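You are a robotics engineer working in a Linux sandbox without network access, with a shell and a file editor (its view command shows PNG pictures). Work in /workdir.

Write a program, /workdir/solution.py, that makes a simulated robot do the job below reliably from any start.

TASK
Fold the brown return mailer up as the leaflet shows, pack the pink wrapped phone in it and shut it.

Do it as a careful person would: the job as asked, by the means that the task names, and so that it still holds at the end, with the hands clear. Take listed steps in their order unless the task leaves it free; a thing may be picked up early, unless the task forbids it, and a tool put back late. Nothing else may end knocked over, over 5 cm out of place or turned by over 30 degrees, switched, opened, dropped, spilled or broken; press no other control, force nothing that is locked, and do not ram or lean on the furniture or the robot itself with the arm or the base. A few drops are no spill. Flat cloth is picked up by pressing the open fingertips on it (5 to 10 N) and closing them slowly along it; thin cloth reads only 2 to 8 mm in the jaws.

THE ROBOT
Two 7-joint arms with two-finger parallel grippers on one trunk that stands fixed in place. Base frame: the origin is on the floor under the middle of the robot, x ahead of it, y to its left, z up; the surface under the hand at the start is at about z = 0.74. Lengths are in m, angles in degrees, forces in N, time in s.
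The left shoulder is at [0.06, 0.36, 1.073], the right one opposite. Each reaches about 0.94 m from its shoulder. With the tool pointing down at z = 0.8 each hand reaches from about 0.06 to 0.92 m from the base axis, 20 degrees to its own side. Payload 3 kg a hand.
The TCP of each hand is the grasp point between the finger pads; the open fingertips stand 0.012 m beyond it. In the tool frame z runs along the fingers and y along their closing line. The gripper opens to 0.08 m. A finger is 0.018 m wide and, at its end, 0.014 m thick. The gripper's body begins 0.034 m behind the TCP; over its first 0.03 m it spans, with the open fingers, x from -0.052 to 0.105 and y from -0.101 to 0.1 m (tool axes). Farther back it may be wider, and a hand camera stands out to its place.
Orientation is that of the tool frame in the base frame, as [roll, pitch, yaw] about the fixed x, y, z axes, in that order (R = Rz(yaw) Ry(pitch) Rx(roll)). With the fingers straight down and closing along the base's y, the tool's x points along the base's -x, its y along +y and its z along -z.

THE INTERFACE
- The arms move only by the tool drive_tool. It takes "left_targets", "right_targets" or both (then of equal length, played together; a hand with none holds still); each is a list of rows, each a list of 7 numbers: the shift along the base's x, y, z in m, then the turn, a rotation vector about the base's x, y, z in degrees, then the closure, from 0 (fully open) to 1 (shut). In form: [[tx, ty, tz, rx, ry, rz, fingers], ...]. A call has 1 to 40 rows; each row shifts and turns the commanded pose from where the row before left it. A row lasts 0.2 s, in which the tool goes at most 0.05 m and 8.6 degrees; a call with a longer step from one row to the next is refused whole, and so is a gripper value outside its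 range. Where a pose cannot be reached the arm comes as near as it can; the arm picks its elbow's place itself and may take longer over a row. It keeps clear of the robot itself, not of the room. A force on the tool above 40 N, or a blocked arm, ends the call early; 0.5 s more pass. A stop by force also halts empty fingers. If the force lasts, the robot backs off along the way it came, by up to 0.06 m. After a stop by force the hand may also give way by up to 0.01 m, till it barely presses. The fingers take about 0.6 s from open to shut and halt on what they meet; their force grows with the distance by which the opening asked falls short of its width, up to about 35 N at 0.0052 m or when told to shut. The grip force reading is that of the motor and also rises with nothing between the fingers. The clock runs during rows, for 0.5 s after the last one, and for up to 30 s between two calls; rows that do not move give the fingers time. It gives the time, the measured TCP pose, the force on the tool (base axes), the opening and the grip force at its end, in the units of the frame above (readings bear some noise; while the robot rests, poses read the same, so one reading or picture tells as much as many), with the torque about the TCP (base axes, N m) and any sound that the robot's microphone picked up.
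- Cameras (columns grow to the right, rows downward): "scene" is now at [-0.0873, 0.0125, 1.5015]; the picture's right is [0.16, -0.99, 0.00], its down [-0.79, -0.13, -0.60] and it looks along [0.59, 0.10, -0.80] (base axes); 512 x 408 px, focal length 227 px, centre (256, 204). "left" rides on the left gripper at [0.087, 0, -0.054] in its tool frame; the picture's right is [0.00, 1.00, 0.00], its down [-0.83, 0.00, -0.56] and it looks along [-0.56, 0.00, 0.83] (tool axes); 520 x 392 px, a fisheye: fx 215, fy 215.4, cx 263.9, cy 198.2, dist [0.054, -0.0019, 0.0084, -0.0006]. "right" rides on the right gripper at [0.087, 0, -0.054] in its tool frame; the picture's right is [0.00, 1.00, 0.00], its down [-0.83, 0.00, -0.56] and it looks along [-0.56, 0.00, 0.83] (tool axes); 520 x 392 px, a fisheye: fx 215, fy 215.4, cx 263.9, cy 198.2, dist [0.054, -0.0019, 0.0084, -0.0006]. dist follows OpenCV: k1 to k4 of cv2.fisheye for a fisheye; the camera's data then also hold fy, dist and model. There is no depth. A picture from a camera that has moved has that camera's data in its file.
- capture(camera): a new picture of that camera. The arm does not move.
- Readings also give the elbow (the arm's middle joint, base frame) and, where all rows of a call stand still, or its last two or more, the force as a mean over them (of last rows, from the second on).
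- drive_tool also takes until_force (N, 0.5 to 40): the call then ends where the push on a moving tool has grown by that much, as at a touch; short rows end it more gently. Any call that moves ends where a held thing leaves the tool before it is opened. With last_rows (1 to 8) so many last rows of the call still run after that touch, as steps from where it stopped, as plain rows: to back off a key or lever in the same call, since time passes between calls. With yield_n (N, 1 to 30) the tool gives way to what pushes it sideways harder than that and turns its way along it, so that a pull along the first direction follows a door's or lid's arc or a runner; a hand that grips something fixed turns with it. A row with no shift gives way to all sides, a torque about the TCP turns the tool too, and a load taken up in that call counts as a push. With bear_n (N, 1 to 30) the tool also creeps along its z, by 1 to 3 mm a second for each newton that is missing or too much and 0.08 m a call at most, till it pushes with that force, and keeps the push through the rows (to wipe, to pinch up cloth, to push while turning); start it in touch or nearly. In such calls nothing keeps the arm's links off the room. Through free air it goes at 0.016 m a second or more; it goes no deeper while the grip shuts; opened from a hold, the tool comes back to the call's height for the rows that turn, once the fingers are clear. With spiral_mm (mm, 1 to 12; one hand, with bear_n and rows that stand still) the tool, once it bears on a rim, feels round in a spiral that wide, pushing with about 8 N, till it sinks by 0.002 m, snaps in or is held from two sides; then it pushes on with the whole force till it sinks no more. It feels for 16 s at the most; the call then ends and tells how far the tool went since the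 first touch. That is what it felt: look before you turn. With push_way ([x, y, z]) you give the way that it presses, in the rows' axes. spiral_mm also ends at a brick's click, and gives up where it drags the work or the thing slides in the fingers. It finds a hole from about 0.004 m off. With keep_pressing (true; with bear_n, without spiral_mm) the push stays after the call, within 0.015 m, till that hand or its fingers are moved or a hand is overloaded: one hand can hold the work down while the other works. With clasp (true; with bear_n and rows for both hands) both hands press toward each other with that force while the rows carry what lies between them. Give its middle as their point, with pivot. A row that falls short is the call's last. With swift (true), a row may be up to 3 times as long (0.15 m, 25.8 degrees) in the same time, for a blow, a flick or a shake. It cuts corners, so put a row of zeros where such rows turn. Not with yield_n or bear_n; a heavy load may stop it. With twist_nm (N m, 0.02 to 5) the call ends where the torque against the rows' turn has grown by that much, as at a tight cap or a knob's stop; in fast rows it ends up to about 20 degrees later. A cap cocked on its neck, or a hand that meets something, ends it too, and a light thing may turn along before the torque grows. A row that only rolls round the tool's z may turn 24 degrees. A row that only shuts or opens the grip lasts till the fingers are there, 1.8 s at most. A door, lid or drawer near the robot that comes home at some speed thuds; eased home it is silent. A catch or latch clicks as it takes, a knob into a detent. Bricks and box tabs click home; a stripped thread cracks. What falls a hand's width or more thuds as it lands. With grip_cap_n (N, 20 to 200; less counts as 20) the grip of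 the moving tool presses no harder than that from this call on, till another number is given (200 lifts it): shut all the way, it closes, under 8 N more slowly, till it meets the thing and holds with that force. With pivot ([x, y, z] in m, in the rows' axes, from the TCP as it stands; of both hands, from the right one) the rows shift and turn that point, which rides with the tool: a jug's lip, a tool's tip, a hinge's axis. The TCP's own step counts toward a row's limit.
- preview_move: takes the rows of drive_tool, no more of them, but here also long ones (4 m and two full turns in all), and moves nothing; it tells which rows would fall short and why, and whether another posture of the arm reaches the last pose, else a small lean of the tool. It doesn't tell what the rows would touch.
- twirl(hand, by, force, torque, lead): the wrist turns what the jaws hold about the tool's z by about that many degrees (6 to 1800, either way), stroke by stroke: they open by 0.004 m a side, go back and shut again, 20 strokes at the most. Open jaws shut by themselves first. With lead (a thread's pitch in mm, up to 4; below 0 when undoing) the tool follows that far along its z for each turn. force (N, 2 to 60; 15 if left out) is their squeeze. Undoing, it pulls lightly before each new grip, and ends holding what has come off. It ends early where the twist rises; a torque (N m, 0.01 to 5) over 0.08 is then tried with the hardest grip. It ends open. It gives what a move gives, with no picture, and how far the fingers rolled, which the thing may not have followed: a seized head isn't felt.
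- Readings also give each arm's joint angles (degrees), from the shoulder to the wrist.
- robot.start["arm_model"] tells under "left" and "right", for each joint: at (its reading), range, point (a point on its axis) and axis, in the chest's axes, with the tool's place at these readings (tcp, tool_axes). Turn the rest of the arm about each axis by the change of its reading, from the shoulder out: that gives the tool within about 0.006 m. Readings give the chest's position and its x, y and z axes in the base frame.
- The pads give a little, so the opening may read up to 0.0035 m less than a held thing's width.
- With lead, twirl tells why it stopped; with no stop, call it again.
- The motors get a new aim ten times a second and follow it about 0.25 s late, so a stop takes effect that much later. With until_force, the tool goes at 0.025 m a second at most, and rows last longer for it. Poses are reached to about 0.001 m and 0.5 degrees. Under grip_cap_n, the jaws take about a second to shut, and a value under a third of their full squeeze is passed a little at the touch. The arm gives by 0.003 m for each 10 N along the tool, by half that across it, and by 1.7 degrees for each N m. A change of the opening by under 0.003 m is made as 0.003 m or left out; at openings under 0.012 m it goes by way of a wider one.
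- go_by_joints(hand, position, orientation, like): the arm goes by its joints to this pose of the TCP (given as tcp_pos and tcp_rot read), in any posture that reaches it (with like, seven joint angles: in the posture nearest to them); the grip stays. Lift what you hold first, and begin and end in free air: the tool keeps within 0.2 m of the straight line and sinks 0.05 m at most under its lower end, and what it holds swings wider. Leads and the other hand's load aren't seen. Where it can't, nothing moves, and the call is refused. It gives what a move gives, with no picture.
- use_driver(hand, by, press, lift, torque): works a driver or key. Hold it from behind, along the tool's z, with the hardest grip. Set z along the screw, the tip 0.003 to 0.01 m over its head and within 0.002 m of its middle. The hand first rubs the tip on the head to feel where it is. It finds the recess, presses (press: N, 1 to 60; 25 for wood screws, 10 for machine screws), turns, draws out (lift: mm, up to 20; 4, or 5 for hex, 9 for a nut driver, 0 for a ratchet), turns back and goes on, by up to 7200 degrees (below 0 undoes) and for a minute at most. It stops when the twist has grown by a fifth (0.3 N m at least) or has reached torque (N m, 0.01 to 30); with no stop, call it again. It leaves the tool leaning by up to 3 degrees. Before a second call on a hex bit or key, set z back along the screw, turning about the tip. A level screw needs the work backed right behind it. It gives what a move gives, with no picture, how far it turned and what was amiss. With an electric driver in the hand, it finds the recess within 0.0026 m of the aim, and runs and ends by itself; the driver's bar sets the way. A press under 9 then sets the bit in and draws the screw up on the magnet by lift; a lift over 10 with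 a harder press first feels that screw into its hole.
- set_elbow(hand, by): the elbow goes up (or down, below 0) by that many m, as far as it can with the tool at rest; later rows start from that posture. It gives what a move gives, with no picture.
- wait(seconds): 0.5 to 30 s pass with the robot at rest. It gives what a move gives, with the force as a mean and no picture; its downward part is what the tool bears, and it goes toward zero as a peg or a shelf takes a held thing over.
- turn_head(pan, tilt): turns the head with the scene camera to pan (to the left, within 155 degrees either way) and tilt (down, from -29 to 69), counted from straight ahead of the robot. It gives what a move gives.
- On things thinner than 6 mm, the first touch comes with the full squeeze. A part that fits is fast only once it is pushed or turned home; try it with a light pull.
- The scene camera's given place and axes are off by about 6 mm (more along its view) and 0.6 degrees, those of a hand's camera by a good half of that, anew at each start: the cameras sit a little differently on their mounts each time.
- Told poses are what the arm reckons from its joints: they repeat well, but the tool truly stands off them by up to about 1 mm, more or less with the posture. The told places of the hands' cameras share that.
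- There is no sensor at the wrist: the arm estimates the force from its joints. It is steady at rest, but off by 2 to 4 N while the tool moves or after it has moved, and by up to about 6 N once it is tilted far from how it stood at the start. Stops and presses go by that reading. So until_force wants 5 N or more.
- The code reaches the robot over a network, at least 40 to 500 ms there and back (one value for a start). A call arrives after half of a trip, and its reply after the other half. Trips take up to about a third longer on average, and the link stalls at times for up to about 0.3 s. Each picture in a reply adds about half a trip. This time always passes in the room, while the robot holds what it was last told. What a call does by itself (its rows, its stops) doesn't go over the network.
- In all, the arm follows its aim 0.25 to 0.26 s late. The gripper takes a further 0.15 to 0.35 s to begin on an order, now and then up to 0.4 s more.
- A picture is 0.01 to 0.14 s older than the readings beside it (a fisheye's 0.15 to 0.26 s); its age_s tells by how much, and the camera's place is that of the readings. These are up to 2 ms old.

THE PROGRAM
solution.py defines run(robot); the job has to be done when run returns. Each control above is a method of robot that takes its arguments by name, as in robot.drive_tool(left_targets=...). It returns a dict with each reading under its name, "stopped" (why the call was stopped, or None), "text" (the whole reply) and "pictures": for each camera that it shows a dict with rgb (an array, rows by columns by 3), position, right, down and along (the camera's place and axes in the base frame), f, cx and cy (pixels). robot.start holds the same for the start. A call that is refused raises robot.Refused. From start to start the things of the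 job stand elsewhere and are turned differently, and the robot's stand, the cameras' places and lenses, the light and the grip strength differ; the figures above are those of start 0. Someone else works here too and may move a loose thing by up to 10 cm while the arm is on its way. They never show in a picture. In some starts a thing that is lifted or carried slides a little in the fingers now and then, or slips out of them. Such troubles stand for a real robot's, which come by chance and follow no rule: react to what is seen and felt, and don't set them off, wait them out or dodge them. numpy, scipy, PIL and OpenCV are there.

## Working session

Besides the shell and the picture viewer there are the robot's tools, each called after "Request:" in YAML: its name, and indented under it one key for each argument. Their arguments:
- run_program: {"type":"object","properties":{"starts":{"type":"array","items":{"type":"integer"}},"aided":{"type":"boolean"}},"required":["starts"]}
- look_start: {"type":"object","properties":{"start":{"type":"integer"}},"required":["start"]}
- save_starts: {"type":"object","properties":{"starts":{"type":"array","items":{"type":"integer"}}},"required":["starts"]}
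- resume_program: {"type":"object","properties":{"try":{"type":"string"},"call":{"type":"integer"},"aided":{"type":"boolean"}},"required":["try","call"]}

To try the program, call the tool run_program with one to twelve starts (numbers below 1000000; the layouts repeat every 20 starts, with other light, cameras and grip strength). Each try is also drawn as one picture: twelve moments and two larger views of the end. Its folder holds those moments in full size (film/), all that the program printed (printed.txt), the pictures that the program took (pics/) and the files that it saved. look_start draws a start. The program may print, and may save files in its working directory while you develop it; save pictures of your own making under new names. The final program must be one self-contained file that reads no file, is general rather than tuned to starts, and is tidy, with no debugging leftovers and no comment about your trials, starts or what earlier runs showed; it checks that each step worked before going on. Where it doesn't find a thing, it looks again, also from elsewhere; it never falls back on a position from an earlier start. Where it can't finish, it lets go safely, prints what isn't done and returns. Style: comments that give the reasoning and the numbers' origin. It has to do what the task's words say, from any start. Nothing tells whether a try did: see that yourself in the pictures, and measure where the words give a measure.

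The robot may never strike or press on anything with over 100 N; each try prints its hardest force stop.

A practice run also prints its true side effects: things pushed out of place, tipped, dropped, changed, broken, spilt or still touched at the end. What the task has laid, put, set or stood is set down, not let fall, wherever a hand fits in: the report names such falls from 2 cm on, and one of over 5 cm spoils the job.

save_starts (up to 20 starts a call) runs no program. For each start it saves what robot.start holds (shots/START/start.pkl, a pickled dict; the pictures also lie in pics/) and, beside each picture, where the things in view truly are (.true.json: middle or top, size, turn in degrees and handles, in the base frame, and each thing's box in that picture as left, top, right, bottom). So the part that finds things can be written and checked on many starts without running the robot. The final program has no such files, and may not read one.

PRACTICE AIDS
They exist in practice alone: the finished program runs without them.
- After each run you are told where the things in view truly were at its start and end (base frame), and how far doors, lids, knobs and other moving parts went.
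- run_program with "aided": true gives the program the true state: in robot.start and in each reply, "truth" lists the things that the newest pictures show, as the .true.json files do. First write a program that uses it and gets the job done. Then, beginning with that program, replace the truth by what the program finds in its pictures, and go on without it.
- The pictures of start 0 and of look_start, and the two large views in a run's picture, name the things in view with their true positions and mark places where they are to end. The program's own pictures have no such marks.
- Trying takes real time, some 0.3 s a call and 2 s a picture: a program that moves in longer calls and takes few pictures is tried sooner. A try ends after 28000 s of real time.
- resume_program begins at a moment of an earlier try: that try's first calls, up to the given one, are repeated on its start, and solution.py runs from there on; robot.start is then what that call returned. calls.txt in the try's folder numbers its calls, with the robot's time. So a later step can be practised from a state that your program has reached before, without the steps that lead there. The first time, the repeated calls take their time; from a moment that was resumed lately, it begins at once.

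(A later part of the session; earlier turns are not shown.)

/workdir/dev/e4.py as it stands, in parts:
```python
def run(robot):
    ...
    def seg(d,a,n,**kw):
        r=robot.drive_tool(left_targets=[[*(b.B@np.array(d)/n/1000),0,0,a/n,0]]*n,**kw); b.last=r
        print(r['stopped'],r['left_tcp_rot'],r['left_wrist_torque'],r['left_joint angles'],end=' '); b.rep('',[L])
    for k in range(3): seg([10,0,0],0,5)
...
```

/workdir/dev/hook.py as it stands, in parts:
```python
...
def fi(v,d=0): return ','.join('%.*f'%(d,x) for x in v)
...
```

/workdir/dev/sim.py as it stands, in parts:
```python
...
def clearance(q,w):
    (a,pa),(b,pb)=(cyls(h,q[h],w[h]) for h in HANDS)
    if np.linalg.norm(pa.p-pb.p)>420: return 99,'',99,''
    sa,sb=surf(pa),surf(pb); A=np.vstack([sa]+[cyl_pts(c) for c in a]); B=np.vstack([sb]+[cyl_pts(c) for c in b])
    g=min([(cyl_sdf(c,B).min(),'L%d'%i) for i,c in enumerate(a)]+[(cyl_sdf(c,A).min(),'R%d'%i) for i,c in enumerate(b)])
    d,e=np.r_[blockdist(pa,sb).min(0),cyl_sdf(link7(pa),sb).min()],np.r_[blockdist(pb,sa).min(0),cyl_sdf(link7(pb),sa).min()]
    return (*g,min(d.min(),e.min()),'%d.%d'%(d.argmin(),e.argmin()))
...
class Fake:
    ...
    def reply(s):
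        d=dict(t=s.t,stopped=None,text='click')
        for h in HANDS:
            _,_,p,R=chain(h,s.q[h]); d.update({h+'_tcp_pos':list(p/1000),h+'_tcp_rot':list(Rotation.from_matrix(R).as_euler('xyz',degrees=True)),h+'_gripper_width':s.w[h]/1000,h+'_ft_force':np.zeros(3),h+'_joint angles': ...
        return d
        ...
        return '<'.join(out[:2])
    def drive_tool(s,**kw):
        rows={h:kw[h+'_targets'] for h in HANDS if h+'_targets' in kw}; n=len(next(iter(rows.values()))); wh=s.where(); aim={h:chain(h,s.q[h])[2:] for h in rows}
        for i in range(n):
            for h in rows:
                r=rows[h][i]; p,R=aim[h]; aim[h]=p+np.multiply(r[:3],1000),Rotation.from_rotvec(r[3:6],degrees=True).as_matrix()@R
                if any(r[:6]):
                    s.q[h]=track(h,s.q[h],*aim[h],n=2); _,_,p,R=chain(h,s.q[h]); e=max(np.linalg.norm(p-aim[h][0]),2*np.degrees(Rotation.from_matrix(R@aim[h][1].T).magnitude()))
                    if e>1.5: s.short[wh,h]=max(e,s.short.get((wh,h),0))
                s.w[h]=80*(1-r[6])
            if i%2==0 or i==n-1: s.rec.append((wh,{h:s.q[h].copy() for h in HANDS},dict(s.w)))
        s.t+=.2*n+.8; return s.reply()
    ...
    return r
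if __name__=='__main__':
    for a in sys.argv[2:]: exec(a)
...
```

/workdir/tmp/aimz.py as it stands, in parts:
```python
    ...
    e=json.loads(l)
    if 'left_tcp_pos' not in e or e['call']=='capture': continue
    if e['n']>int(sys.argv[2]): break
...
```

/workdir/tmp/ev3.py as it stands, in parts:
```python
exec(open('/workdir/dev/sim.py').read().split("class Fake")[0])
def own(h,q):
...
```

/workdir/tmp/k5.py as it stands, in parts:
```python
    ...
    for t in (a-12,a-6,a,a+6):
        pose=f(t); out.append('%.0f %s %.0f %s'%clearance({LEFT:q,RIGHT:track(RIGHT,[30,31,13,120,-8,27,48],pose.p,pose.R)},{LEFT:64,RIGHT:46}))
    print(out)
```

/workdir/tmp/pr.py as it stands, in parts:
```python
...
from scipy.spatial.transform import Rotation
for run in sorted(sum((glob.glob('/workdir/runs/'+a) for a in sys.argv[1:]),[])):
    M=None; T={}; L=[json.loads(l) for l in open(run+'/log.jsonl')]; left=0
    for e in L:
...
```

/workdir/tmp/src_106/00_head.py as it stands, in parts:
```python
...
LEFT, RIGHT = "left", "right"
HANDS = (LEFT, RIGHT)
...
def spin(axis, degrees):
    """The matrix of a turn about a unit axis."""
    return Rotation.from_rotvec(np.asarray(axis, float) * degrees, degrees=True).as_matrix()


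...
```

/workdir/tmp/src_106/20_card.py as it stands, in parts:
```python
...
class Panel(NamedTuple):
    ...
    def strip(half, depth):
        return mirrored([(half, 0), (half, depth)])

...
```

Request:
run_program:
  starts: [54,59,42,50,55,49]
  aided: true

```text
start 54: the program ran to its end; ended at 985 s after 542 calls; force stops 0; side effects: none; picture: runs/107_start54/film.png
truly, at the start (base frame, m): brown return mailer middle [0.422, 0.246, 0.741], turned -151.0 degrees; pink wrapped phone middle [0.46, -0.082, 0.751], turned -178.0 degrees; brown return mailer inside top [0.424, 0.242, 0.743], turned -151.0 degrees; leaflet middle [0.706, 0.124, 0.873], turned -89.0 degrees; brown return mailer tuck flap middle [0.527, 0.058, 0.741], turned to -0.0 degrees (shut 90.0, open 0.0); brown return mailer left front ear middle [0.485, 0.364, 0.741], turned to -0.0 degrees (shut 90.0, open 0.0); brown return mailer left lid wing middle [0.58, 0.164, 0.741], turned to 0.0 degrees (shut 90.0, open 0.0); brown return mailer front wall middle [0.387, 0.31, 0.741], turned to 0.0 degrees (shut 90.0, open 0.0); brown return mailer lid middle [0.494, 0.118, 0.741], turned to -0.0 degrees (shut 90.0, open 0.0); brown return mailer left outer wall middle [0.524, 0.302, 0.741], turned to -0.0 degrees (shut 90.0, open 0.0); brown return mailer left wall top middle [0.546, 0.315, 0.741], turned to 0.0 degrees (shut 90.0, open 0.0); brown return mailer left inner wall middle [0.568, 0.327, 0.741], turned to 0.0 degrees (shut 90.0, open 0.0); brown return mailer right lid wing middle [0.409, 0.069, 0.741], turned to 0.0 degrees (shut 90.0, open 0.0); brown return mailer left back ear middle [0.556, 0.237, 0.741], turned to 0.0 degrees (shut 90.0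, open 0.0); brown return mailer back wall middle [0.459, 0.181, 0.741], turned to -0.0 degrees (shut 90.0, open 0.0); brown return mailer right front ear middle [0.289, 0.255, 0.741], turned to -0.0 degrees (shut 90.0, open 0.0)
truly, at the end (base frame, m): brown return mailer inside top [0.364, 0.073, 0.743], turned -90.0 degrees; brown return mailer left wall top middle [0.36, 0.163, 0.786], turned to 91.2 degrees (shut 90.0, open 0.0); brown return mailer right wall top middle [0.36, -0.017, 0.786], turned to 91.3 degrees (shut 90.0, open 0.0); brown return mailer left outer wall middle [0.36, 0.166, 0.764], turned to 89.4 degrees (shut 90.0, open 0.0); brown return mailer left lid wing middle [0.359, 0.151, 0.769], turned to 103.3 degrees (shut 90.0, open 0.0); brown return mailer right outer wall middle [0.36, -0.021, 0.764], turned to 89.4 degrees (shut 90.0, open 0.0); brown return mailer left inner wall middle [0.36, 0.159, 0.765], turned to 87.9 degrees (shut 90.0, open 0.0); brown return mailer right lid wing middle [0.359, -0.005, 0.769], turned to 103.3 degrees (shut 90.0, open 0.0); brown return mailer right inner wall middle [0.36, -0.014, 0.765], turned to 87.8 degrees (shut 90.0, open 0.0); brown return mailer lid middle [0.36, 0.073, 0.785], turned to 90.4 degrees (shut 90.0, open 0.0); brown return mailer back wall middle [0.411, 0.073, 0.764], turned to 91.6 degrees (shut 90.0, open 0.0); brown return mailer front wall middle [0.308, 0.073, 0.764], turned to 88.9 degrees (shut 90.0, open 0.0); white keypad middle [0.324, -0.318, 0.756], turned -90.0 degrees; red front shell middle [0.464, -0.318, 0.751], turned -90.0 degrees; leaflet middle [0.706, 0.124, 0.873], turned -89.0 degrees; green keypad board middle [0.464, -0.403, 0.754], turned -90.0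 degrees
truly, parts that move: brown return mailer tuck flap turns from 90 (shut) to 0 (open) degrees: -0 at the start, -0.6 to 120.1 on the way, 89.1 at the end; brown return mailer left front ear turns from 90 (shut) to 0 (open) degrees: -0 at the start, -28.5 to 166.4 on the way, 89.4 at the end; brown return mailer left lid wing turns from 90 (shut) to 0 (open) degrees: 0 at the start, -0.2 to 172 on the way, 103.3 at the end; brown return mailer front wall turns from 90 (shut) to 0 (open) degrees: 0 at the start, 0 to 146.6 on the way, 88.9 at the end; brown return mailer lid turns from 90 (shut) to 0 (open) degrees: -0 at the start, -62.2 to 90.4 on the way, 90.4 at the end; brown return mailer left outer wall turns from 90 (shut) to 0 (open) degrees: -0 at the start, -0.9 to 90.6 on the way, 89.4 at the end; brown return mailer left wall top turns from 90 (shut) to 0 (open) degrees: 0 at the start, -0.2 to 99.3 on the way, 91.2 at the end; brown return mailer left inner wall turns from 90 (shut) to 0 (open) degrees: 0 at the start, 0 to 109.5 on the way, 87.9 at the end
  spots ['400,110', '455,160', '360,70'] tab 739.6,740.0
 2:n53 422,246,-151   ; 2:n80 375,214,-121   ; 2:n107 392,-13,-8   ; 2:n132 401,108,0   ; 3:n160 401,111,0   fwall=86/88; 4:n191 401,110,-0   bwall=87/88; 5:n214 458,161,-90   ; 6:n253 459,160,-90   ; 7:n286 463,157,-93   ; 8:n337 462,157,-93   Rtop=90/91; 9:n388 459,157,-93   Ltop=90/91; 10:n423 459,157,-94   ; 11:n449 359,70,-90   ; 12:n479 361,73,-94 err -1.0,-0.3,-0.9  ; 13:n509 365,70,-90   tuck=61/62; 14:n542 360,73,-90   lid=89/90;DONE

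start 59: the program ran to its end; ended at 882 s after 532 calls; force stops 0; side effects: none; picture: runs/107_start59/film.png
truly, at the start (base frame, m): brown return mailer middle [0.358, 0.084, 0.741], turned -77.0 degrees; pink wrapped phone middle [0.436, -0.154, 0.751], turned 120.0 degrees; brown return mailer inside top [0.362, 0.085, 0.743], turned -77.0 degrees; brown return mailer right inner wall middle [0.396, -0.078, 0.741], turned to 0.0 degrees (shut 90.0, open 0.0); brown return mailer right wall top middle [0.391, -0.054, 0.741], turned to 0.0 degrees (shut 90.0, open 0.0); brown return mailer right back ear middle [0.455, -0.008, 0.741], turned to 0.0 degrees (shut 90.0, open 0.0); red front shell middle [0.464, -0.318, 0.751], turned -90.0 degrees; brown return mailer right outer wall middle [0.385, -0.029, 0.741], turned to -0.0 degrees (shut 90.0, open 0.0); brown return mailer right lid wing middle [0.525, 0.023, 0.741], turned to 0.0 degrees (shut 90.0, open 0.0); brown return mailer left lid wing middle [0.48, 0.213, 0.741], turned to 0.0 degrees (shut 90.0, open 0.0); brown return mailer lid middle [0.501, 0.118, 0.741], turned to -0.0 degrees (shut 90.0, open 0.0); leaflet middle [0.736, 0.17, 0.873], turned -98.0 degrees; brown return mailer tuck flap middle [0.568, 0.133, 0.741], turned to -0.0 degrees (shut 90.0, open 0.0); brown return mailer left back ear middle [0.403, 0.21, 0.741], turned to 0.0 degrees (shut 90.0, open 0.0); brown return mailer right front ear middle [0.313, -0.041, 0.741], turned to -0.0 degrees (shut 90.0, open 0.0); brown return mailer back wall middle [0.43, 0.101, 0.741], turned to -0.0 degrees (shut 90.0, open 0.0)
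truly, at the end (base frame, m): brown return mailer right wall top middle [0.367, -0.009, 0.787], turned to 86.6 degrees (shut 90.0, open 0.0); brown return mailer left wall top middle [0.366, 0.171, 0.786], turned to 93.9 degrees (shut 90.0, open 0.0); brown return mailer left outer wall middle [0.366, 0.175, 0.764], turned to 89.4 degrees (shut 90.0, open 0.0); brown return mailer right outer wall middle [0.367, -0.012, 0.764], turned to 89.4 degrees (shut 90.0, open 0.0); brown return mailer left lid wing middle [0.366, 0.159, 0.769], turned to 103.3 degrees (shut 90.0, open 0.0); brown return mailer right lid wing middle [0.367, 0.003, 0.769], turned to 103.3 degrees (shut 90.0, open 0.0); brown return mailer right inner wall middle [0.367, -0.005, 0.765], turned to 92.5 degrees (shut 90.0, open 0.0); brown return mailer left inner wall middle [0.366, 0.167, 0.764], turned to 85.2 degrees (shut 90.0, open 0.0); brown return mailer lid middle [0.367, 0.081, 0.784], turned to 90.9 degrees (shut 90.0, open 0.0); brown return mailer back wall middle [0.418, 0.081, 0.764], turned to 91.6 degrees (shut 90.0, open 0.0); brown return mailer front wall middle [0.315, 0.081, 0.764], turned to 88.9 degrees (shut 90.0, open 0.0); red front shell middle [0.464, -0.318, 0.751], turned -90.0 degrees; white keypad middle [0.324, -0.318, 0.756], turned -90.0 degrees; leaflet middle [0.736, 0.17, 0.873], turned -98.0 degrees; green keypad board middle [0.464, -0.403, 0.754], turned -90.0 degrees; small display middle [0.324, -0.403, 0.755], turned -90.0 degrees
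truly, parts that move: brown return mailer right inner wall turns from 90 (shut) to 0 (open) degrees: 0 at the start, 0 to 109.4 on the way, 92.5 at the end; brown return mailer right wall top turns from 90 (shut) to 0 (open) degrees: 0 at the start, 0 to 86.7 on the way, 86.6 at the end; brown return mailer right back ear turns from 90 (shut) to 0 (open) degrees: 0 at the start, -27.8 to 141.4 on the way, 89.4 at the end; brown return mailer right outer wall turns from 90 (shut) to 0 (open) degrees: -0 at the start, -0 to 90.6 on the way, 89.4 at the end; brown return mailer right lid wing turns from 90 (shut) to 0 (open) degrees: 0 at the start, -0.6 to 172 on the way, 103.3 at the end; brown return mailer left lid wing turns from 90 (shut) to 0 (open) degrees: 0 at the start, -1.5 to 172 on the way, 103.3 at the end; brown return mailer lid turns from 90 (shut) to 0 (open) degrees: -0 at the start, -64.3 to 90.9 on the way, 90.9 at the end; brown return mailer tuck flap turns from 90 (shut) to 0 (open) degrees: -0 at the start, -1 to 119.6 on the way, 88.5 at the end
  spots ['420,110', '475,140', '370,80'] tab 740.2,740.3
 2:n53 358,85,-77   ; 2:n81 417,78,-27   ; 2:n102 419,85,-25   ; 2:n121 421,110,0   ; 3:n150 422,114,-0   fwall=87/87; 4:n180 423,114,-1   bwall=91/88 tuck=-11/1; 5:n204 478,141,-90  s0.79 ; 6:n243 485,147,-86   ; 7:n276 486,147,-86   ; 8:n330 485,149,-86   Rtop=90/87; 9:n381 483,148,-85   Ltop=90/94; 10:n412 483,148,-86   ; 11:n438 367,80,-90   ; 12:n469 369,82,-93   ; 13:n499 373,81,-90   tuck=60/61; 14:n532 366,82,-90   lid=92/91;DONE

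start 42: the program ran to its end; ended at 861 s after 530 calls; force stops 0; side effects: none; picture: runs/107_start42/film.png
truly, at the start (base frame, m): brown return mailer middle [0.411, 0.102, 0.741], turned -28.0 degrees; pink wrapped phone middle [0.456, -0.1, 0.751], turned 1.0 degrees; brown return mailer inside top [0.413, 0.105, 0.743], turned -28.0 degrees; brown return mailer tuck flap middle [0.512, 0.291, 0.741], turned to -0.0 degrees (shut 90.0, open 0.0); brown return mailer lid middle [0.48, 0.231, 0.741], turned to -0.0 degrees (shut 90.0, open 0.0); brown return mailer left lid wing middle [0.394, 0.278, 0.741], turned to 0.0 degrees (shut 90.0, open 0.0); brown return mailer right lid wing middle [0.567, 0.186, 0.741], turned to 0.0 degrees (shut 90.0, open 0.0); brown return mailer back wall middle [0.446, 0.167, 0.741], turned to -0.0 degrees (shut 90.0, open 0.0); brown return mailer left back ear middle [0.347, 0.218, 0.741], turned to 0.0 degrees (shut 90.0, open 0.0); brown return mailer right back ear middle [0.544, 0.113, 0.741], turned to 0.0 degrees (shut 90.0, open 0.0); leaflet middle [0.726, 0.158, 0.873], turned -99.0 degrees; brown return mailer right front ear middle [0.476, -0.015, 0.741], turned to -0.0 degrees (shut 90.0, open 0.0); red front shell middle [0.464, -0.318, 0.751], turned -90.0 degrees; brown return mailer left outer wall middle [0.309, 0.156, 0.741], turned to -0.0 degrees (shut 90.0, open 0.0); brown return mailer right inner wall middle [0.558, 0.023, 0.741], turned to 0.0 degrees (shut 90.0, open 0.0); brown return mailer right wall top middle [0.536, 0.035, 0.741], turned to 0.0 degrees (shut 90.0, open 0.0)
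truly, at the end (base frame, m): brown return mailer inside top [0.36, 0.066, 0.743], turned -91.0 degrees; brown return mailer right wall top middle [0.355, -0.024, 0.787], turned to 88.4 degrees (shut 90.0, open 0.0); brown return mailer left wall top middle [0.357, 0.156, 0.786], turned to 93.8 degrees (shut 90.0, open 0.0); brown return mailer left outer wall middle [0.357, 0.16, 0.764], turned to 89.4 degrees (shut 90.0, open 0.0); brown return mailer right outer wall middle [0.355, -0.027, 0.764], turned to 89.4 degrees (shut 90.0, open 0.0); brown return mailer right lid wing middle [0.354, -0.012, 0.77], turned to 103.3 degrees (shut 90.0, open 0.0); brown return mailer left lid wing middle [0.356, 0.145, 0.77], turned to 103.3 degrees (shut 90.0, open 0.0); brown return mailer right inner wall middle [0.355, -0.02, 0.765], turned to 90.7 degrees (shut 90.0, open 0.0); brown return mailer left inner wall middle [0.357, 0.153, 0.764], turned to 85.3 degrees (shut 90.0, open 0.0); brown return mailer lid middle [0.356, 0.066, 0.785], turned to 90.3 degrees (shut 90.0, open 0.0); brown return mailer back wall middle [0.407, 0.066, 0.764], turned to 91.5 degrees (shut 90.0, open 0.0); brown return mailer front wall middle [0.304, 0.067, 0.764], turned to 89.0 degrees (shut 90.0, open 0.0); white keypad middle [0.324, -0.318, 0.756], turned -90.0 degrees; red front shell middle [0.464, -0.318, 0.751], turned -90.0 degrees; leaflet middle [0.726, 0.158, 0.873], turned -99.0 degrees; green keypad board middle [0.464, -0.403, 0.754], turned -90.0 degrees
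truly, parts that move: brown return mailer tuck flap turns from 90 (shut) to 0 (open) degrees: -0 at the start, -1.3 to 118.5 on the way, 89.2 at the end; brown return mailer lid turns from 90 (shut) to 0 (open) degrees: -0 at the start, -62.7 to 90.3 on the way, 90.3 at the end; brown return mailer left lid wing turns from 90 (shut) to 0 (open) degrees: 0 at the start, -0.4 to 172 on the way, 103.3 at the end; brown return mailer right lid wing turns from 90 (shut) to 0 (open) degrees: 0 at the start, 0 to 172 on the way, 103.3 at the end; brown return mailer back wall turns from 90 (shut) to 0 (open) degrees: -0 at the start, -0 to 146.3 on the way, 91.5 at the end; brown return mailer left back ear turns from 90 (shut) to 0 (open) degrees: 0 at the start, -24.2 to 162.9 on the way, 89.4 at the end; brown return mailer right back ear turns from 90 (shut) to 0 (open) degrees: 0 at the start, -24.2 to 165 on the way, 89.4 at the end; brown return mailer right front ear turns from 90 (shut) to 0 (open) degrees: -0 at the start, -17.7 to 165.6 on the way, 89.4 at the end
  spots ['410,110', '465,110', '360,70'] tab 740.0,740.6
 2:n50 410,103,-28   ; 2:n74 410,108,-27   ; 2:n93 408,109,-27   ; 2:n112 409,116,-25   ; 2:n133 410,109,1   ; 3:n161 411,118,0   fwall=85/85; 4:n193 412,118,-0   bwall=90/87; 5:n217 469,112,-98   ; 6:n255 470,112,-97 err -0.3,2.9,-0.4  ; 7:n286 470,112,-97   Lfear=99/86; 8:n334 467,112,-99 err -3.1,0.9,-0.6 s0.78 Rtop=90/88; 9:n378 466,112,-99 err -1.1,0.4,-1.1  Ltop=90/94;  glance -1.1,0.4,-1.1 -> -1.2,0.4,-1.1; 10:n410 464,111,-100   ; 11:n434 358,68,-90   ; 12:n467 358,71,-94   ; 13:n497 361,68,-91   tuck=59/61; 14:n530 354,68,-91   lid=92/90;DONE

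start 50: the program ran to its end; ended at 860 s after 473 calls; force stops 0; side effects: none; picture: runs/107_start50/film.png
truly, at the start (base frame, m): brown return mailer middle [0.405, 0.091, 0.741], turned 21.0 degrees; pink wrapped phone middle [0.396, -0.156, 0.751], turned -97.0 degrees; brown return mailer inside top [0.404, 0.095, 0.743], turned 21.0 degrees; brown return mailer right lid wing middle [0.442, 0.265, 0.741], turned to 0.0 degrees (shut 90.0, open 0.0); brown return mailer right back ear middle [0.483, 0.2, 0.741], turned to 0.0 degrees (shut 90.0, open 0.0); brown return mailer right wall top middle [0.537, 0.143, 0.741], turned to 0.0 degrees (shut 90.0, open 0.0); brown return mailer right inner wall middle [0.561, 0.152, 0.741], turned to 0.0 degrees (shut 90.0, open 0.0); brown return mailer right outer wall middle [0.513, 0.134, 0.741], turned to -0.0 degrees (shut 90.0, open 0.0); tape dispenser middle [0.81, -0.28, 0.776], turned -98.0 degrees; brown return mailer lid middle [0.352, 0.227, 0.741], turned to -0.0 degrees (shut 90.0, open 0.0); brown return mailer back wall middle [0.378, 0.16, 0.741], turned to -0.0 degrees (shut 90.0, open 0.0); red front shell middle [0.464, -0.368, 0.751], turned -90.0 degrees; brown return mailer tuck flap middle [0.327, 0.292, 0.741], turned to -0.0 degrees (shut 90.0, open 0.0); brown return mailer right front ear middle [0.536, 0.064, 0.741], turned to -0.0 degrees (shut 90.0, open 0.0); leaflet middle [0.733, 0.088, 0.873], turned -88.0 degrees; green keypad board middle [0.464, -0.453, 0.754], turned -90.0 degrees
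truly, at the end (base frame, m): brown return mailer inside top [0.391, 0.091, 0.743], turned -90.0 degrees; brown return mailer right wall top middle [0.387, 0.001, 0.787], turned to 89.9 degrees (shut 90.0, open 0.0); brown return mailer left wall top middle [0.387, 0.181, 0.787], turned to 90.1 degrees (shut 90.0, open 0.0); brown return mailer right outer wall middle [0.387, -0.003, 0.764], turned to 89.4 degrees (shut 90.0, open 0.0); brown return mailer left outer wall middle [0.387, 0.184, 0.764], turned to 89.4 degrees (shut 90.0, open 0.0); brown return mailer right lid wing middle [0.387, 0.013, 0.769], turned to 103.3 degrees (shut 90.0, open 0.0); brown return mailer left lid wing middle [0.387, 0.169, 0.769], turned to 103.3 degrees (shut 90.0, open 0.0); brown return mailer right inner wall middle [0.387, 0.005, 0.765], turned to 89.1 degrees (shut 90.0, open 0.0); brown return mailer left inner wall middle [0.387, 0.177, 0.765], turned to 89.0 degrees (shut 90.0, open 0.0); brown return mailer lid middle [0.388, 0.091, 0.784], turned to 91.1 degrees (shut 90.0, open 0.0); brown return mailer back wall middle [0.438, 0.091, 0.764], turned to 91.5 degrees (shut 90.0, open 0.0); brown return mailer front wall middle [0.335, 0.091, 0.764], turned to 89.0 degrees (shut 90.0, open 0.0); white keypad middle [0.324, -0.368, 0.756], turned -90.0 degrees; red front shell middle [0.464, -0.368, 0.751], turned -90.0 degrees; leaflet middle [0.733, 0.088, 0.873], turned -88.0 degrees; magnifying glass middle [0.76, 0.41, 0.749], turned -173.0 degrees
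truly, parts that move: brown return mailer right lid wing turns from 90 (shut) to 0 (open) degrees: 0 at the start, -0.5 to 172 on the way, 103.3 at the end; brown return mailer right back ear turns from 90 (shut) to 0 (open) degrees: 0 at the start, -27.8 to 163.9 on the way, 89.4 at the end; brown return mailer right wall top turns from 90 (shut) to 0 (open) degrees: 0 at the start, 0 to 99.1 on the way, 89.9 at the end; brown return mailer right inner wall turns from 90 (shut) to 0 (open) degrees: 0 at the start, 0 to 104.1 on the way, 89.1 at the end; brown return mailer right outer wall turns from 90 (shut) to 0 (open) degrees: -0 at the start, -0 to 90.6 on the way, 89.4 at the end; brown return mailer lid turns from 90 (shut) to 0 (open) degrees: -0 at the start, -62.8 to 91.1 on the way, 91.1 at the end; brown return mailer back wall turns from 90 (shut) to 0 (open) degrees: -0 at the start, -0 to 147.9 on the way, 91.5 at the end; brown return mailer tuck flap turns from 90 (shut) to 0 (open) degrees: -0 at the start, -0.5 to 117.7 on the way, 88.3 at the end
  spots ['430,110', '475,110', '390,90'] tab 739.9,740.3
 2:n53 405,90,21   ; 2:n80 433,115,4   ; 3:n105 433,118,3   fwall=85/87; 4:n136 433,118,3   bwall=88/88; 5:n161 476,109,-90   ; 6:n200 476,109,-90   ; 7:n234 476,109,-91   ; 8:n280 475,108,-91   Rtop=90/90; 9:n320 472,108,-91   Ltop=90/90; 10:n351 471,108,-92   ; 11:n376 389,90,-90   ; 12:n410 390,93,-94   ; 13:n440 394,90,-90   tuck=60/61; 14:n473 387,91,-90   lid=91/91;DONE

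start 55: the program ran to its end; ended at 1075 s after 523 calls; force stops 1, the hardest at 40 N; side effects: none; picture: runs/107_start55/film.png
truly, at the start (base frame, m): brown return mailer middle [0.594, 0.06, 0.741], turned 30.0 degrees; pink wrapped phone middle [0.818, -0.062, 0.751], turned 150.0 degrees; brown return mailer inside top [0.592, 0.064, 0.743], turned 30.0 degrees; brown return mailer right lid wing middle [0.605, 0.237, 0.741], turned to 0.0 degrees (shut 90.0, open 0.0); brown return mailer left front ear middle [0.533, -0.059, 0.741], turned to -0.0 degrees (shut 90.0, open 0.0); brown return mailer tuck flap middle [0.487, 0.247, 0.741], turned to -0.0 degrees (shut 90.0, open 0.0); brown return mailer lid middle [0.521, 0.187, 0.741], turned to -0.0 degrees (shut 90.0, open 0.0); brown return mailer right back ear middle [0.655, 0.179, 0.741], turned to 0.0 degrees (shut 90.0, open 0.0); brown return mailer front wall middle [0.631, -0.004, 0.741], turned to 0.0 degrees (shut 90.0, open 0.0); brown return mailer back wall middle [0.557, 0.125, 0.741], turned to -0.0 degrees (shut 90.0, open 0.0); brown return mailer left wall top middle [0.471, -0.011, 0.741], turned to -0.0 degrees (shut 90.0, open 0.0); brown return mailer left inner wall middle [0.449, -0.023, 0.741], turned to -0.0 degrees (shut 90.0, open 0.0); brown return mailer left outer wall middle [0.493, 0.002, 0.741], turned to -0.0 degrees (shut 90.0, open 0.0); magnifying glass middle [0.672, 0.544, 0.749], turned -128.0 degrees; brown return mailer right outer wall middle [0.694, 0.118, 0.741], turned to -0.0 degrees (shut 90.0, open 0.0); brown return mailer right wall top middle [0.717, 0.131, 0.741], turned to 0.0 degrees (shut 90.0, open 0.0)
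truly, at the end (base frame, m): brown return mailer right wall top middle [0.427, 0.009, 0.787], turned to 89.0 degrees (shut 90.0, open 0.0); brown return mailer left wall top middle [0.425, 0.189, 0.786], turned to 93.9 degrees (shut 90.0, open 0.0); brown return mailer right outer wall middle [0.427, 0.005, 0.764], turned to 89.4 degrees (shut 90.0, open 0.0); brown return mailer right lid wing middle [0.426, 0.021, 0.769], turned to 103.3 degrees (shut 90.0, open 0.0); brown return mailer right inner wall middle [0.427, 0.013, 0.765], turned to 90.1 degrees (shut 90.0, open 0.0); brown return mailer left outer wall middle [0.425, 0.192, 0.764], turned to 89.4 degrees (shut 90.0, open 0.0); brown return mailer left lid wing middle [0.425, 0.177, 0.769], turned to 103.3 degrees (shut 90.0, open 0.0); brown return mailer left inner wall middle [0.425, 0.185, 0.764], turned to 85.2 degrees (shut 90.0, open 0.0); brown return mailer lid middle [0.426, 0.099, 0.784], turned to 91.1 degrees (shut 90.0, open 0.0); brown return mailer back wall middle [0.477, 0.099, 0.764], turned to 91.5 degrees (shut 90.0, open 0.0); brown return mailer front wall middle [0.374, 0.099, 0.764], turned to 89.0 degrees (shut 90.0, open 0.0); magnifying glass middle [0.672, 0.544, 0.749], turned -128.0 degrees
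truly, parts that move: brown return mailer right lid wing turns from 90 (shut) to 0 (open) degrees: 0 at the start, -0.2 to 172 on the way, 103.3 at the end; brown return mailer left front ear turns from 90 (shut) to 0 (open) degrees: -0 at the start, -27.9 to 169.9 on the way, 89.4 at the end; brown return mailer tuck flap turns from 90 (shut) to 0 (open) degrees: -0 at the start, -0.2 to 120.1 on the way, 88.3 at the end; brown return mailer lid turns from 90 (shut) to 0 (open) degrees: -0 at the start, -61.8 to 91.1 on the way, 91.1 at the end; brown return mailer right back ear turns from 90 (shut) to 0 (open) degrees: 0 at the start, -26.9 to 162.7 on the way, 89.4 at the end; brown return mailer front wall turns from 90 (shut) to 0 (open) degrees: 0 at the start, 0 to 146.3 on the way, 89 at the end; brown return mailer back wall turns from 90 (shut) to 0 (open) degrees: -0 at the start, -0 to 147.2 on the way, 91.5 at the end; brown return mailer left wall top turns from 90 (shut) to 0 (open) degrees: -0 at the start, -0.2 to 99.3 on the way, 93.9 at the end
  spots ['480,140', '515,110', '430,100'] tab 740.2,739.7
 2:n58 594,60,30   ; 2:n82 478,145,3   ;Trying again to raise the front wall: stopped in row 20 (left hand): the force on the tool passed its limit at 40 N (the readings are from after the stop); the commanded pose is now the measured one
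 3:n111 477,168,3   fwall=74/77;Trying again to raise the front wall: the mailer has been moved
 3:n127 478,171,3   fwall=76/76; 3:n148 477,171,3   fwall=87/87; 4:n180 478,170,3   bwall=87/88; 5:n204 519,110,-90   ; 6:n241 519,110,-90   ; 7:n274 520,111,-91   ; 8:n325 518,110,-91   Rtop=90/89; 9:n371 516,110,-91   Ltop=90/94; 10:n403 515,109,-91   ; 11:n426 429,100,-90   ; 12:n457 432,102,-93   ; 13:n490 434,100,-90   tuck=62/63; 14:n523 427,99,-90   lid=90/91;DONE

start 49: the program ran to its end; ended at 1111 s after 639 calls; force stops 2, the hardest at 40 N; side effects: none; picture: runs/107_start49/film.png
truly, at the start (base frame, m): brown return mailer middle [0.415, 0.143, 0.741], turned 180.0 degrees; pink wrapped phone middle [0.456, -0.147, 0.751], turned -18.0 degrees; brown return mailer inside top [0.415, 0.139, 0.743], turned 180.0 degrees; brown return mailer left front ear middle [0.526, 0.215, 0.741], turned to -0.0 degrees (shut 90.0, open 0.0); brown return mailer left lid wing middle [0.512, -0.006, 0.741], turned to 0.0 degrees (shut 90.0, open 0.0); brown return mailer left inner wall middle [0.581, 0.142, 0.741], turned to 0.0 degrees (shut 90.0, open 0.0); leaflet middle [0.801, 0.121, 0.873], turned -92.0 degrees; brown return mailer left wall top middle [0.556, 0.142, 0.741], turned to 0.0 degrees (shut 90.0, open 0.0); magnifying glass middle [0.81, 0.46, 0.749], turned -173.0 degrees; brown return mailer left outer wall middle [0.531, 0.143, 0.741], turned to -0.0 degrees (shut 90.0, open 0.0); brown return mailer left back ear middle [0.526, 0.07, 0.741], turned to 0.0 degrees (shut 90.0, open 0.0); brown return mailer tuck flap middle [0.414, -0.073, 0.741], turned to -0.0 degrees (shut 90.0, open 0.0); brown return mailer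 front wall middle [0.415, 0.216, 0.741], turned to 0.0 degrees (shut 90.0, open 0.0); red front shell middle [0.514, -0.318, 0.751], turned -90.0 degrees; brown return mailer lid middle [0.414, -0.004, 0.741], turned to -0.0 degrees (shut 90.0, open 0.0); tape dispenser middle [0.86, -0.23, 0.776], turned -98.0 degrees
truly, at the end (base frame, m): brown return mailer right wall top middle [0.426, 0.0, 0.787], turned to 88.0 degrees (shut 90.0, open 0.0); brown return mailer left wall top middle [0.43, 0.18, 0.787], turned to 90.2 degrees (shut 90.0, open 0.0); brown return mailer right outer wall middle [0.426, -0.004, 0.764], turned to 89.4 degrees (shut 90.0, open 0.0); brown return mailer right lid wing middle [0.426, 0.011, 0.77], turned to 103.3 degrees (shut 90.0, open 0.0); brown return mailer left outer wall middle [0.43, 0.183, 0.764], turned to 89.4 degrees (shut 90.0, open 0.0); brown return mailer left lid wing middle [0.429, 0.168, 0.77], turned to 103.3 degrees (shut 90.0, open 0.0); brown return mailer right inner wall middle [0.427, 0.003, 0.765], turned to 91.1 degrees (shut 90.0, open 0.0); brown return mailer left inner wall middle [0.43, 0.176, 0.765], turned to 88.9 degrees (shut 90.0, open 0.0); brown return mailer lid middle [0.429, 0.09, 0.785], turned to 89.8 degrees (shut 90.0, open 0.0); brown return mailer back wall middle [0.479, 0.089, 0.764], turned to 91.6 degrees (shut 90.0, open 0.0); brown return mailer front wall middle [0.376, 0.091, 0.764], turned to 88.9 degrees (shut 90.0, open 0.0); white keypad middle [0.374, -0.318, 0.756], turned -90.0 degrees; red front shell middle [0.514, -0.318, 0.751], turned -90.0 degrees; small display middle [0.374, -0.403, 0.755], turned -90.0 degrees; green keypad board middle [0.514, -0.403, 0.754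], turned -90.0 degrees; large parts board middle [0.457, -0.403, 0.746], turned -90.0 degrees
truly, parts that move: brown return mailer left front ear turns from 90 (shut) to 0 (open) degrees: -0 at the start, -30 to 164.5 on the way, 89.4 at the end; brown return mailer left lid wing turns from 90 (shut) to 0 (open) degrees: 0 at the start, -0.3 to 172 on the way, 103.3 at the end; brown return mailer left inner wall turns from 90 (shut) to 0 (open) degrees: 0 at the start, 0 to 108 on the way, 88.9 at the end; brown return mailer left wall top turns from 90 (shut) to 0 (open) degrees: 0 at the start, -0.3 to 99 on the way, 90.2 at the end; brown return mailer left outer wall turns from 90 (shut) to 0 (open) degrees: -0 at the start, -0.7 to 90.6 on the way, 89.4 at the end; brown return mailer left back ear turns from 90 (shut) to 0 (open) degrees: 0 at the start, -27.5 to 165.7 on the way, 89.4 at the end; brown return mailer tuck flap turns from 90 (shut) to 0 (open) degrees: -0 at the start, -1.1 to 119.5 on the way, 89.7 at the end; brown return mailer front wall turns from 90 (shut) to 0 (open) degrees: 0 at the start, 0 to 147 on the way, 88.9 at the end
  spots ['450,110', '485,90', '430,90'] tab 740.3,740.1
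 2:n51 414,143,180   ; 2:n79 412,112,-105   ; 2:n100 457,61,-29   ; 2:n122 459,64,-27   ; 2:n141 461,71,-25   ; 2:n163 450,108,0   ;Trying again to raise the front wall: stopped in row 20 (left hand): the force on the tool passed its limit at 40 N (the readings are from after the stop); the commanded pose is now the measured one
 3:n192 451,139,-0   fwall=69/70 Rfear=16/-1;Trying again to raise the front wall: stopped in row 20 (left hand): the force on the tool passed its limit at 40 N (the readings are from after the stop); the commanded pose is now the measured one
 3:n215 452,168,-0   fwall=73/78; 3:n233 450,110,0   fwall=75/77; 3:n261 450,111,0   fwall=86/88; 4:n291 451,111,0   bwall=86/88; 5:n316 487,89,-90   ; 6:n353 487,89,-90   ; 7:n387 487,90,-90   ; 8:n439 486,89,-90   Rtop=90/88; 9:n487 483,91,-90   Ltop=90/90; 10:n518 480,90,-90   ; 11:n542 428,91,-90   ; 12:n573 430,94,-94   ; 13:n606 433,91,-91   tuck=60/62; 14:n639 429,90,-91   lid=89/90;DONE
```

```bash
cd /workdir; python3 tmp/lg.py 107_start55 88 108 | grep -v go_b | cut -c1-230; python3 tmp/lg.py 107_start49 168 214 | grep -v go_b | cut -c1-230
```

```text
88 driv 160 l:22,78,220 F-0,-0,2 w64 r:25,-80,220 F-1,-0,-0 w45  | 478,146,3
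89 driv 162 l:22,78,71 F1,-0,1 w64 r:25,-80,75 F1,1,-1 w45  | 478,146,3
95 driv 170 l:22,78,17 F-2,-0,19 w63 r:25,-80,15 F-1,0,3 w45  | 478,146,3
96 driv 176 l:23,77,17 F-2,3,21 w63 r:23,-82,61 F-0,0,0 w45  bwall=12 | 479,148,4
97 driv 182 l:22,77,17 F-2,2,21 w63 r:-23,-100,17 F2,0,1 w69  Rout=2 | 479,148,3
98 driv 186 l:22,-16,18 F-1,2,18 w63 r:-23,-101,15 F3,-2,-4 w69  fwall=25 | 479,149,3
99 driv 191 r:-23,-99,25 F2,0,1 w69  fwall=38 | 479,149,3
100 driv 195 l:22,23,17 F-2,1,16 w63 r:-21,-100,25 F2,-0,0 w69  | 478,149,3
101 driv 200 l:22,20,18 F-2,4,5 w64 r:-21,-42,34 F2,-2,5 w69  fwall=135 | 478,152,3 stopped in row 20 (left hand): the force on the tool passed its limit at 40 N (the readings are from after the stop); the commanded pose is now th
102 driv 202 l:22,20,18 F-2,1,3 w77 r:-21,-42,33 F2,-1,5 w69  | 478,152,3
103 driv 205 l:23,42,220 F1,-2,1 w78 r:-21,-42,33 F2,-2,5 w69  | 478,152,3
104 driv 208 l:23,38,220 F1,-2,1 w78 r:-20,-46,35 F2,-1,3 w79  fwall=128 | 478,156,3
105 driv 211 l:22,24,220 F-0,-1,1 w78 r:-22,-86,216 F2,0,0 w80  fwall=77 Rout=0 | 478,170,3
107 driv 214 l:14,104,220 F-1,1,1 w78 r:-16,-109,220 F0,1,1 w80  | 478,170,3
108 driv 216 l:7,185,219 F-1,-1,1 w78 r:-10,-134,220 F2,-0,0 w80  | 478,170,3
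168 driv 261 l:9,142,220 F-0,2,-2 w64 r:12,-97,221 F-2,1,1 w46  | 451,108,0
169 driv 263 l:20,79,220 F2,2,-0 w64 r:25,-79,220 F-1,0,-1 w46  | 451,108,0
171 driv 266 l:20,79,71 F1,2,-0 w64 r:25,-79,74 F-2,-0,1 w46  | 451,108,0
176 driv 272 l:22,78,17 F-1,2,18 w64 r:25,-80,15 F-3,0,6 w46  | 451,108,0
177 driv 278 l:23,78,17 F2,7,17 w64 r:24,-81,60 F-1,0,-0 w46  bwall=12 Rout=2 | 451,110,1
178 driv 283 l:23,77,17 F2,6,17 w64 r:-23,-99,17 F-1,-1,3 w70  Lout=2 | 451,110,1
179 driv 287 l:21,-17,18 F3,4,16 w64 r:-22,-101,15 F1,-3,-1 w70  fwall=23 | 452,112,0
180 driv 291 l:21,-17,18 F4,3,15 w64 r:-23,-100,24 F-0,-0,4 w70  fwall=36 | 452,112,0
181 driv 295 l:20,22,18 F-2,1,16 w64 r:-23,-100,24 F-0,-2,3 w70  | 452,112,0
182 driv 300 l:21,17,18 F1,1,0 w64 r:-21,-47,34 F0,-2,5 w70  fwall=128 | 452,117,0 stopped in row 20 (left hand): the force on the tool passed its limit at 40 N (the readings are from after the stop); the commanded pose is now the
183 driv 301 l:21,17,18 F1,2,-0 w78 r:-21,-47,34 F-0,-2,5 w70  | 452,117,0
184 driv 304 l:20,36,220 F1,-0,0 w78 r:-21,-50,34 F0,-2,5 w70  fwall=124 | 452,120,0
185 driv 306 l:20,16,220 F1,-0,0 w78 r:-21,-70,34 F-0,-1,2 w80  fwall=71 | 452,140,0
186 driv 309 l:20,17,220 F2,2,0 w78 r:-22,-94,218 F-0,-1,1 w80  | 452,139,0
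188 driv 312 l:10,98,220 F1,0,1 w78 r:-11,-117,220 F-3,-1,2 w80  | 452,139,0
189 driv 314 l:-2,179,220 F3,1,-1 w78 r:-1,-141,220 F-3,-1,3 w80  | 452,139,0
193 driv 317 l:10,129,220 F-0,1,-1 w64 r:11,-110,220 F-2,-2,1 w46  | 452,139,0
195 driv 321 l:22,79,220 F2,0,0 w64 r:22,-79,220 F-1,-2,1 w46  | 452,139,0
196 driv 323 l:21,79,71 F3,1,0 w64 r:23,-79,74 F-2,-1,2 w46  | 452,139,0
201 driv 330 l:21,79,71 F1,2,0 w64 r:-23,-110,37 F1,0,2 w70  | 452,139,0
202 driv 334 l:22,-15,18 F-1,3,19 w64 r:-23,-110,37 F1,-0,2 w70  | 452,139,0
203 driv 336 l:22,-15,18 F-1,2,19 w64 r:-23,-85,36 F-0,-0,1 w70  | 452,139,0
204 driv 339 l:22,-15,18 F-2,3,19 w64 r:-23,-97,25 F-2,1,1 w70  | 452,139,0
205 driv 343 l:22,24,18 F0,3,19 w64 r:-23,-98,25 F-3,0,1 w70  | 452,139,0
206 driv 347 l:22,23,18 F-1,3,2 w64 r:-23,-41,34 F-1,-2,5 w70  fwall=134 | 452,141,0 stopped in row 20 (left hand): the force on the tool passed its limit at 40 N (the readings are from after the stop); the commanded pose is now t
207 driv 349 l:22,23,18 F0,2,-2 w78 r:-22,-42,34 F-1,-2,5 w70  | 452,141,-1
208 driv 352 l:21,45,219 F1,-0,-2 w78 r:-22,-42,34 F-0,-2,4 w70  | 452,141,-1
209 driv 354 l:21,17,219 F0,-0,-2 w78 r:-24,-69,34 F-1,-2,-0 w80  fwall=78 Lout=0 Rout=0 | 453,169,0
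210 driv 357 l:22,17,219 F1,-0,0 w78 r:-23,-95,219 F0,-1,2 w80  | 453,169,0
211 driv 358 l:10,97,219 F1,0,-0 w78 r:-12,-119,219 F-3,0,1 w80  | 453,169,0
212 driv 360 l:-1,178,219 F0,1,-1 w78 r:-0,-143,219 F-3,0,0 w80  | 453,169,0
```

```bash
cd /workdir; export OMP_NUM_THREADS=1; cat > tmp/cl.py <<'E'
# cl.py "glob" : hand clearance at the front wall's press
import sys,glob,json
src=open('/workdir/dev/sim.py').read().split("if __name__")[0]; exec(src)
for run in sorted(glob.glob('/workdir/runs/'+sys.argv[1])):
    L=[json.loads(l) for l in open(run+'/log.jsonl')]; T={}
    for e in L:
        for t in e.get('truth',[]): T[t['name'].replace('brown return mailer','').strip()]=t
        if e['call'] in('drive_tool','wait') and 'front wall' in T and T['front wall']['now']>120 and T['back wall']['now']<40:
            q={h:np.array(e[h+'_joint angles']) for h in HANDS}; w={h:1000*e[h+'_gripper_width'] for h in HANDS}
            if e['left_tcp_pos'][2]>.8 or w[LEFT]>70: continue
            c=clearance(q,w); M=T['']; R=spin(Z,M['yaw']); o=np.r_[1000*np.array(M['centre'][:2]),740]
            print(run[-11:],e['n'],e['call'][:4],'fw%.0f'%T['front wall']['now'],'%.0f %s %.0f %s'%c,*[fi(R.T@(1000*np.array(e[h+'_tcp_pos'])-o),1)+' F'+fi(R.T@e[h+'_ft_force'])+' T'+fi(R.T@e[h+'_wrist_torque'],1) for h in HANDS],'STOP' if e['stopped'] else '')
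E
python3 tmp/cl.py "10[67]_*"
```

```text
106_start14 170 driv fw142 22 L3 12 2.2 22.0,21.9,18.0 F1,2,20 T0.3,0.2,0.2 -21.1,-39.0,30.3 F-2,-7,11 T-0.2,0.1,-0.1 
106_start14 171 wait fw145 21 L3 11 2.2 22.0,21.9,18.0 F1,2,20 T0.3,0.2,0.2 -21.3,-37.8,28.8 F0,-3,9 T-0.2,0.1,-0.1 
106_start18 135 driv fw142 23 L3 13 2.2 20.9,21.8,17.6 F-2,1,16 T-0.0,0.0,-0.1 -24.2,-38.7,31.5 F-1,-9,15 T-0.0,-0.1,0.1 
106_start18 136 wait fw145 22 L3 13 2.2 21.2,22.0,17.6 F-3,2,16 T-0.0,0.0,-0.2 -24.0,-37.4,30.3 F-0,-5,12 T-0.1,-0.1,0.1 
106_start23 126 driv fw142 22 L3 12 2.2 21.1,21.0,17.8 F-2,2,15 T0.2,0.1,0.1 -21.5,-39.8,29.9 F-3,-9,15 T-0.2,-0.1,-0.1 
106_start23 127 wait fw146 20 L3 10 2.2 21.2,21.2,17.8 F-2,2,15 T0.2,0.1,0.1 -21.5,-38.5,28.6 F-2,-6,11 T-0.2,-0.1,-0.1 
106_start25 136 driv fw142 23 L3 14 2.2 22.6,21.0,17.6 F-3,2,18 T0.2,0.0,-0.1 -22.8,-39.5,29.8 F0,-11,12 T0.0,0.0,-0.1 
106_start25 137 wait fw146 22 L3 14 2.2 22.7,21.1,17.6 F-3,3,18 T0.2,0.0,-0.1 -22.8,-38.0,28.1 F0,-6,9 T0.0,0.0,-0.1 
106_start27 101 driv fw143 23 L3 13 2.2 22.6,22.1,17.5 F-3,3,16 T0.3,0.2,0.2 -21.6,-38.4,29.7 F-2,-12,14 T-0.2,-0.1,0.0 
106_start27 102 wait fw147 21 L3 12 2.2 22.6,22.2,17.5 F-3,3,17 T0.3,0.2,0.2 -21.5,-37.2,27.9 F-0,-7,10 T-0.2,-0.1,0.1 
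106_start39 107 driv fw143 23 L3 13 2.2 23.1,21.9,17.4 F0,2,16 T-0.1,0.1,0.2 -20.7,-38.6,30.8 F0,-10,14 T0.0,0.0,-0.1 
106_start39 108 wait fw146 21 L3 11 2.2 23.2,22.0,17.4 F-0,2,17 T-0.1,0.1,0.2 -20.8,-37.0,28.9 F1,-6,11 T0.0,0.1,-0.1 
107_start42 153 driv fw140 20 L3 11 2.2 20.9,17.4,17.5 F0,2,19 T0.2,0.0,0.0 -21.7,-41.7,30.4 F-0,-9,14 T0.3,0.1,0.1 
107_start42 154 wait fw142 19 L3 10 2.2 20.9,17.4,17.5 F0,2,19 T0.2,0.0,0.0 -21.8,-40.7,29.2 F0,-6,12 T0.4,0.0,0.1 
107_start49 182 driv fw128 25 L3 15 2.2 20.7,17.0,17.9 F1,1,0 T0.0,-0.1,0.0 -21.1,-46.6,34.4 F0,-2,5 T0.0,0.0,-0.1 STOP
107_start49 206 driv fw134 26 L3 16 2.2 22.2,22.6,17.9 F-1,3,2 T-0.2,-0.0,0.1 -22.6,-41.4,34.2 F-1,-2,5 T0.0,0.0,-0.2 STOP
107_start49 251 driv fw143 23 L3 12 2.2 21.8,24.1,17.7 F1,4,15 T0.2,0.3,-0.1 -21.0,-38.2,30.0 F-0,-12,17 T-0.2,0.0,0.0 
107_start49 252 wait fw147 21 L3 11 2.2 21.9,24.2,17.7 F1,4,16 T0.2,0.3,-0.1 -21.5,-36.7,28.1 F-1,-8,14 T-0.2,-0.0,-0.0 
107_start50 95 driv fw143 24 L3 14 2.2 22.9,22.9,17.4 F-2,1,16 T0.2,0.1,0.2 -21.4,-38.8,30.5 F-2,-12,13 T0.1,-0.0,0.0 
107_start50 96 wait fw146 22 L3 13 2.2 22.9,23.0,17.4 F-2,2,17 T0.2,0.1,0.2 -21.3,-37.3,28.9 F-1,-7,9 T0.0,-0.0,0.0 
107_start54 152 driv fw143 24 L3 14 2.2 22.4,24.0,17.2 F1,3,18 T0.0,0.1,0.1 -21.1,-38.1,30.4 F-3,-11,12 T-0.0,-0.1,-0.1 
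107_start54 153 wait fw147 22 L3 12 2.2 22.4,24.2,17.2 F1,4,18 T0.0,0.1,0.1 -21.2,-36.5,28.9 F-2,-6,9 T-0.1,-0.1,-0.2 
107_start55 101 driv fw135 25 L3 14 2.2 22.5,20.2,18.2 F-2,4,5 T0.1,-0.4,0.3 -20.9,-42.5,33.6 F2,-2,5 T-0.1,0.3,-0.2 STOP
107_start55 139 driv fw143 25 L3 15 2.2 22.5,23.4,17.5 F1,1,15 T0.1,0.1,-0.1 -21.9,-39.1,30.0 F-1,-12,15 T0.0,0.1,0.3 
107_start55 140 wait fw146 23 L3 13 2.2 22.5,23.6,17.5 F1,2,16 T0.1,0.1,-0.1 -22.0,-37.8,28.4 F1,-6,10 T-0.0,0.0,0.2 
107_start59 141 driv fw143 23 L3 13 2.2 22.8,23.7,17.6 F-1,2,17 T0.1,0.1,0.1 -20.9,-38.1,30.5 F-2,-11,13 T0.1,-0.4,0.0 
107_start59 142 wait fw146 22 L3 12 2.2 22.8,23.8,17.6 F-1,3,17 T0.2,0.1,0.0 -21.0,-36.7,29.0 F-1,-8,10 T0.1,-0.4,0.1 
```

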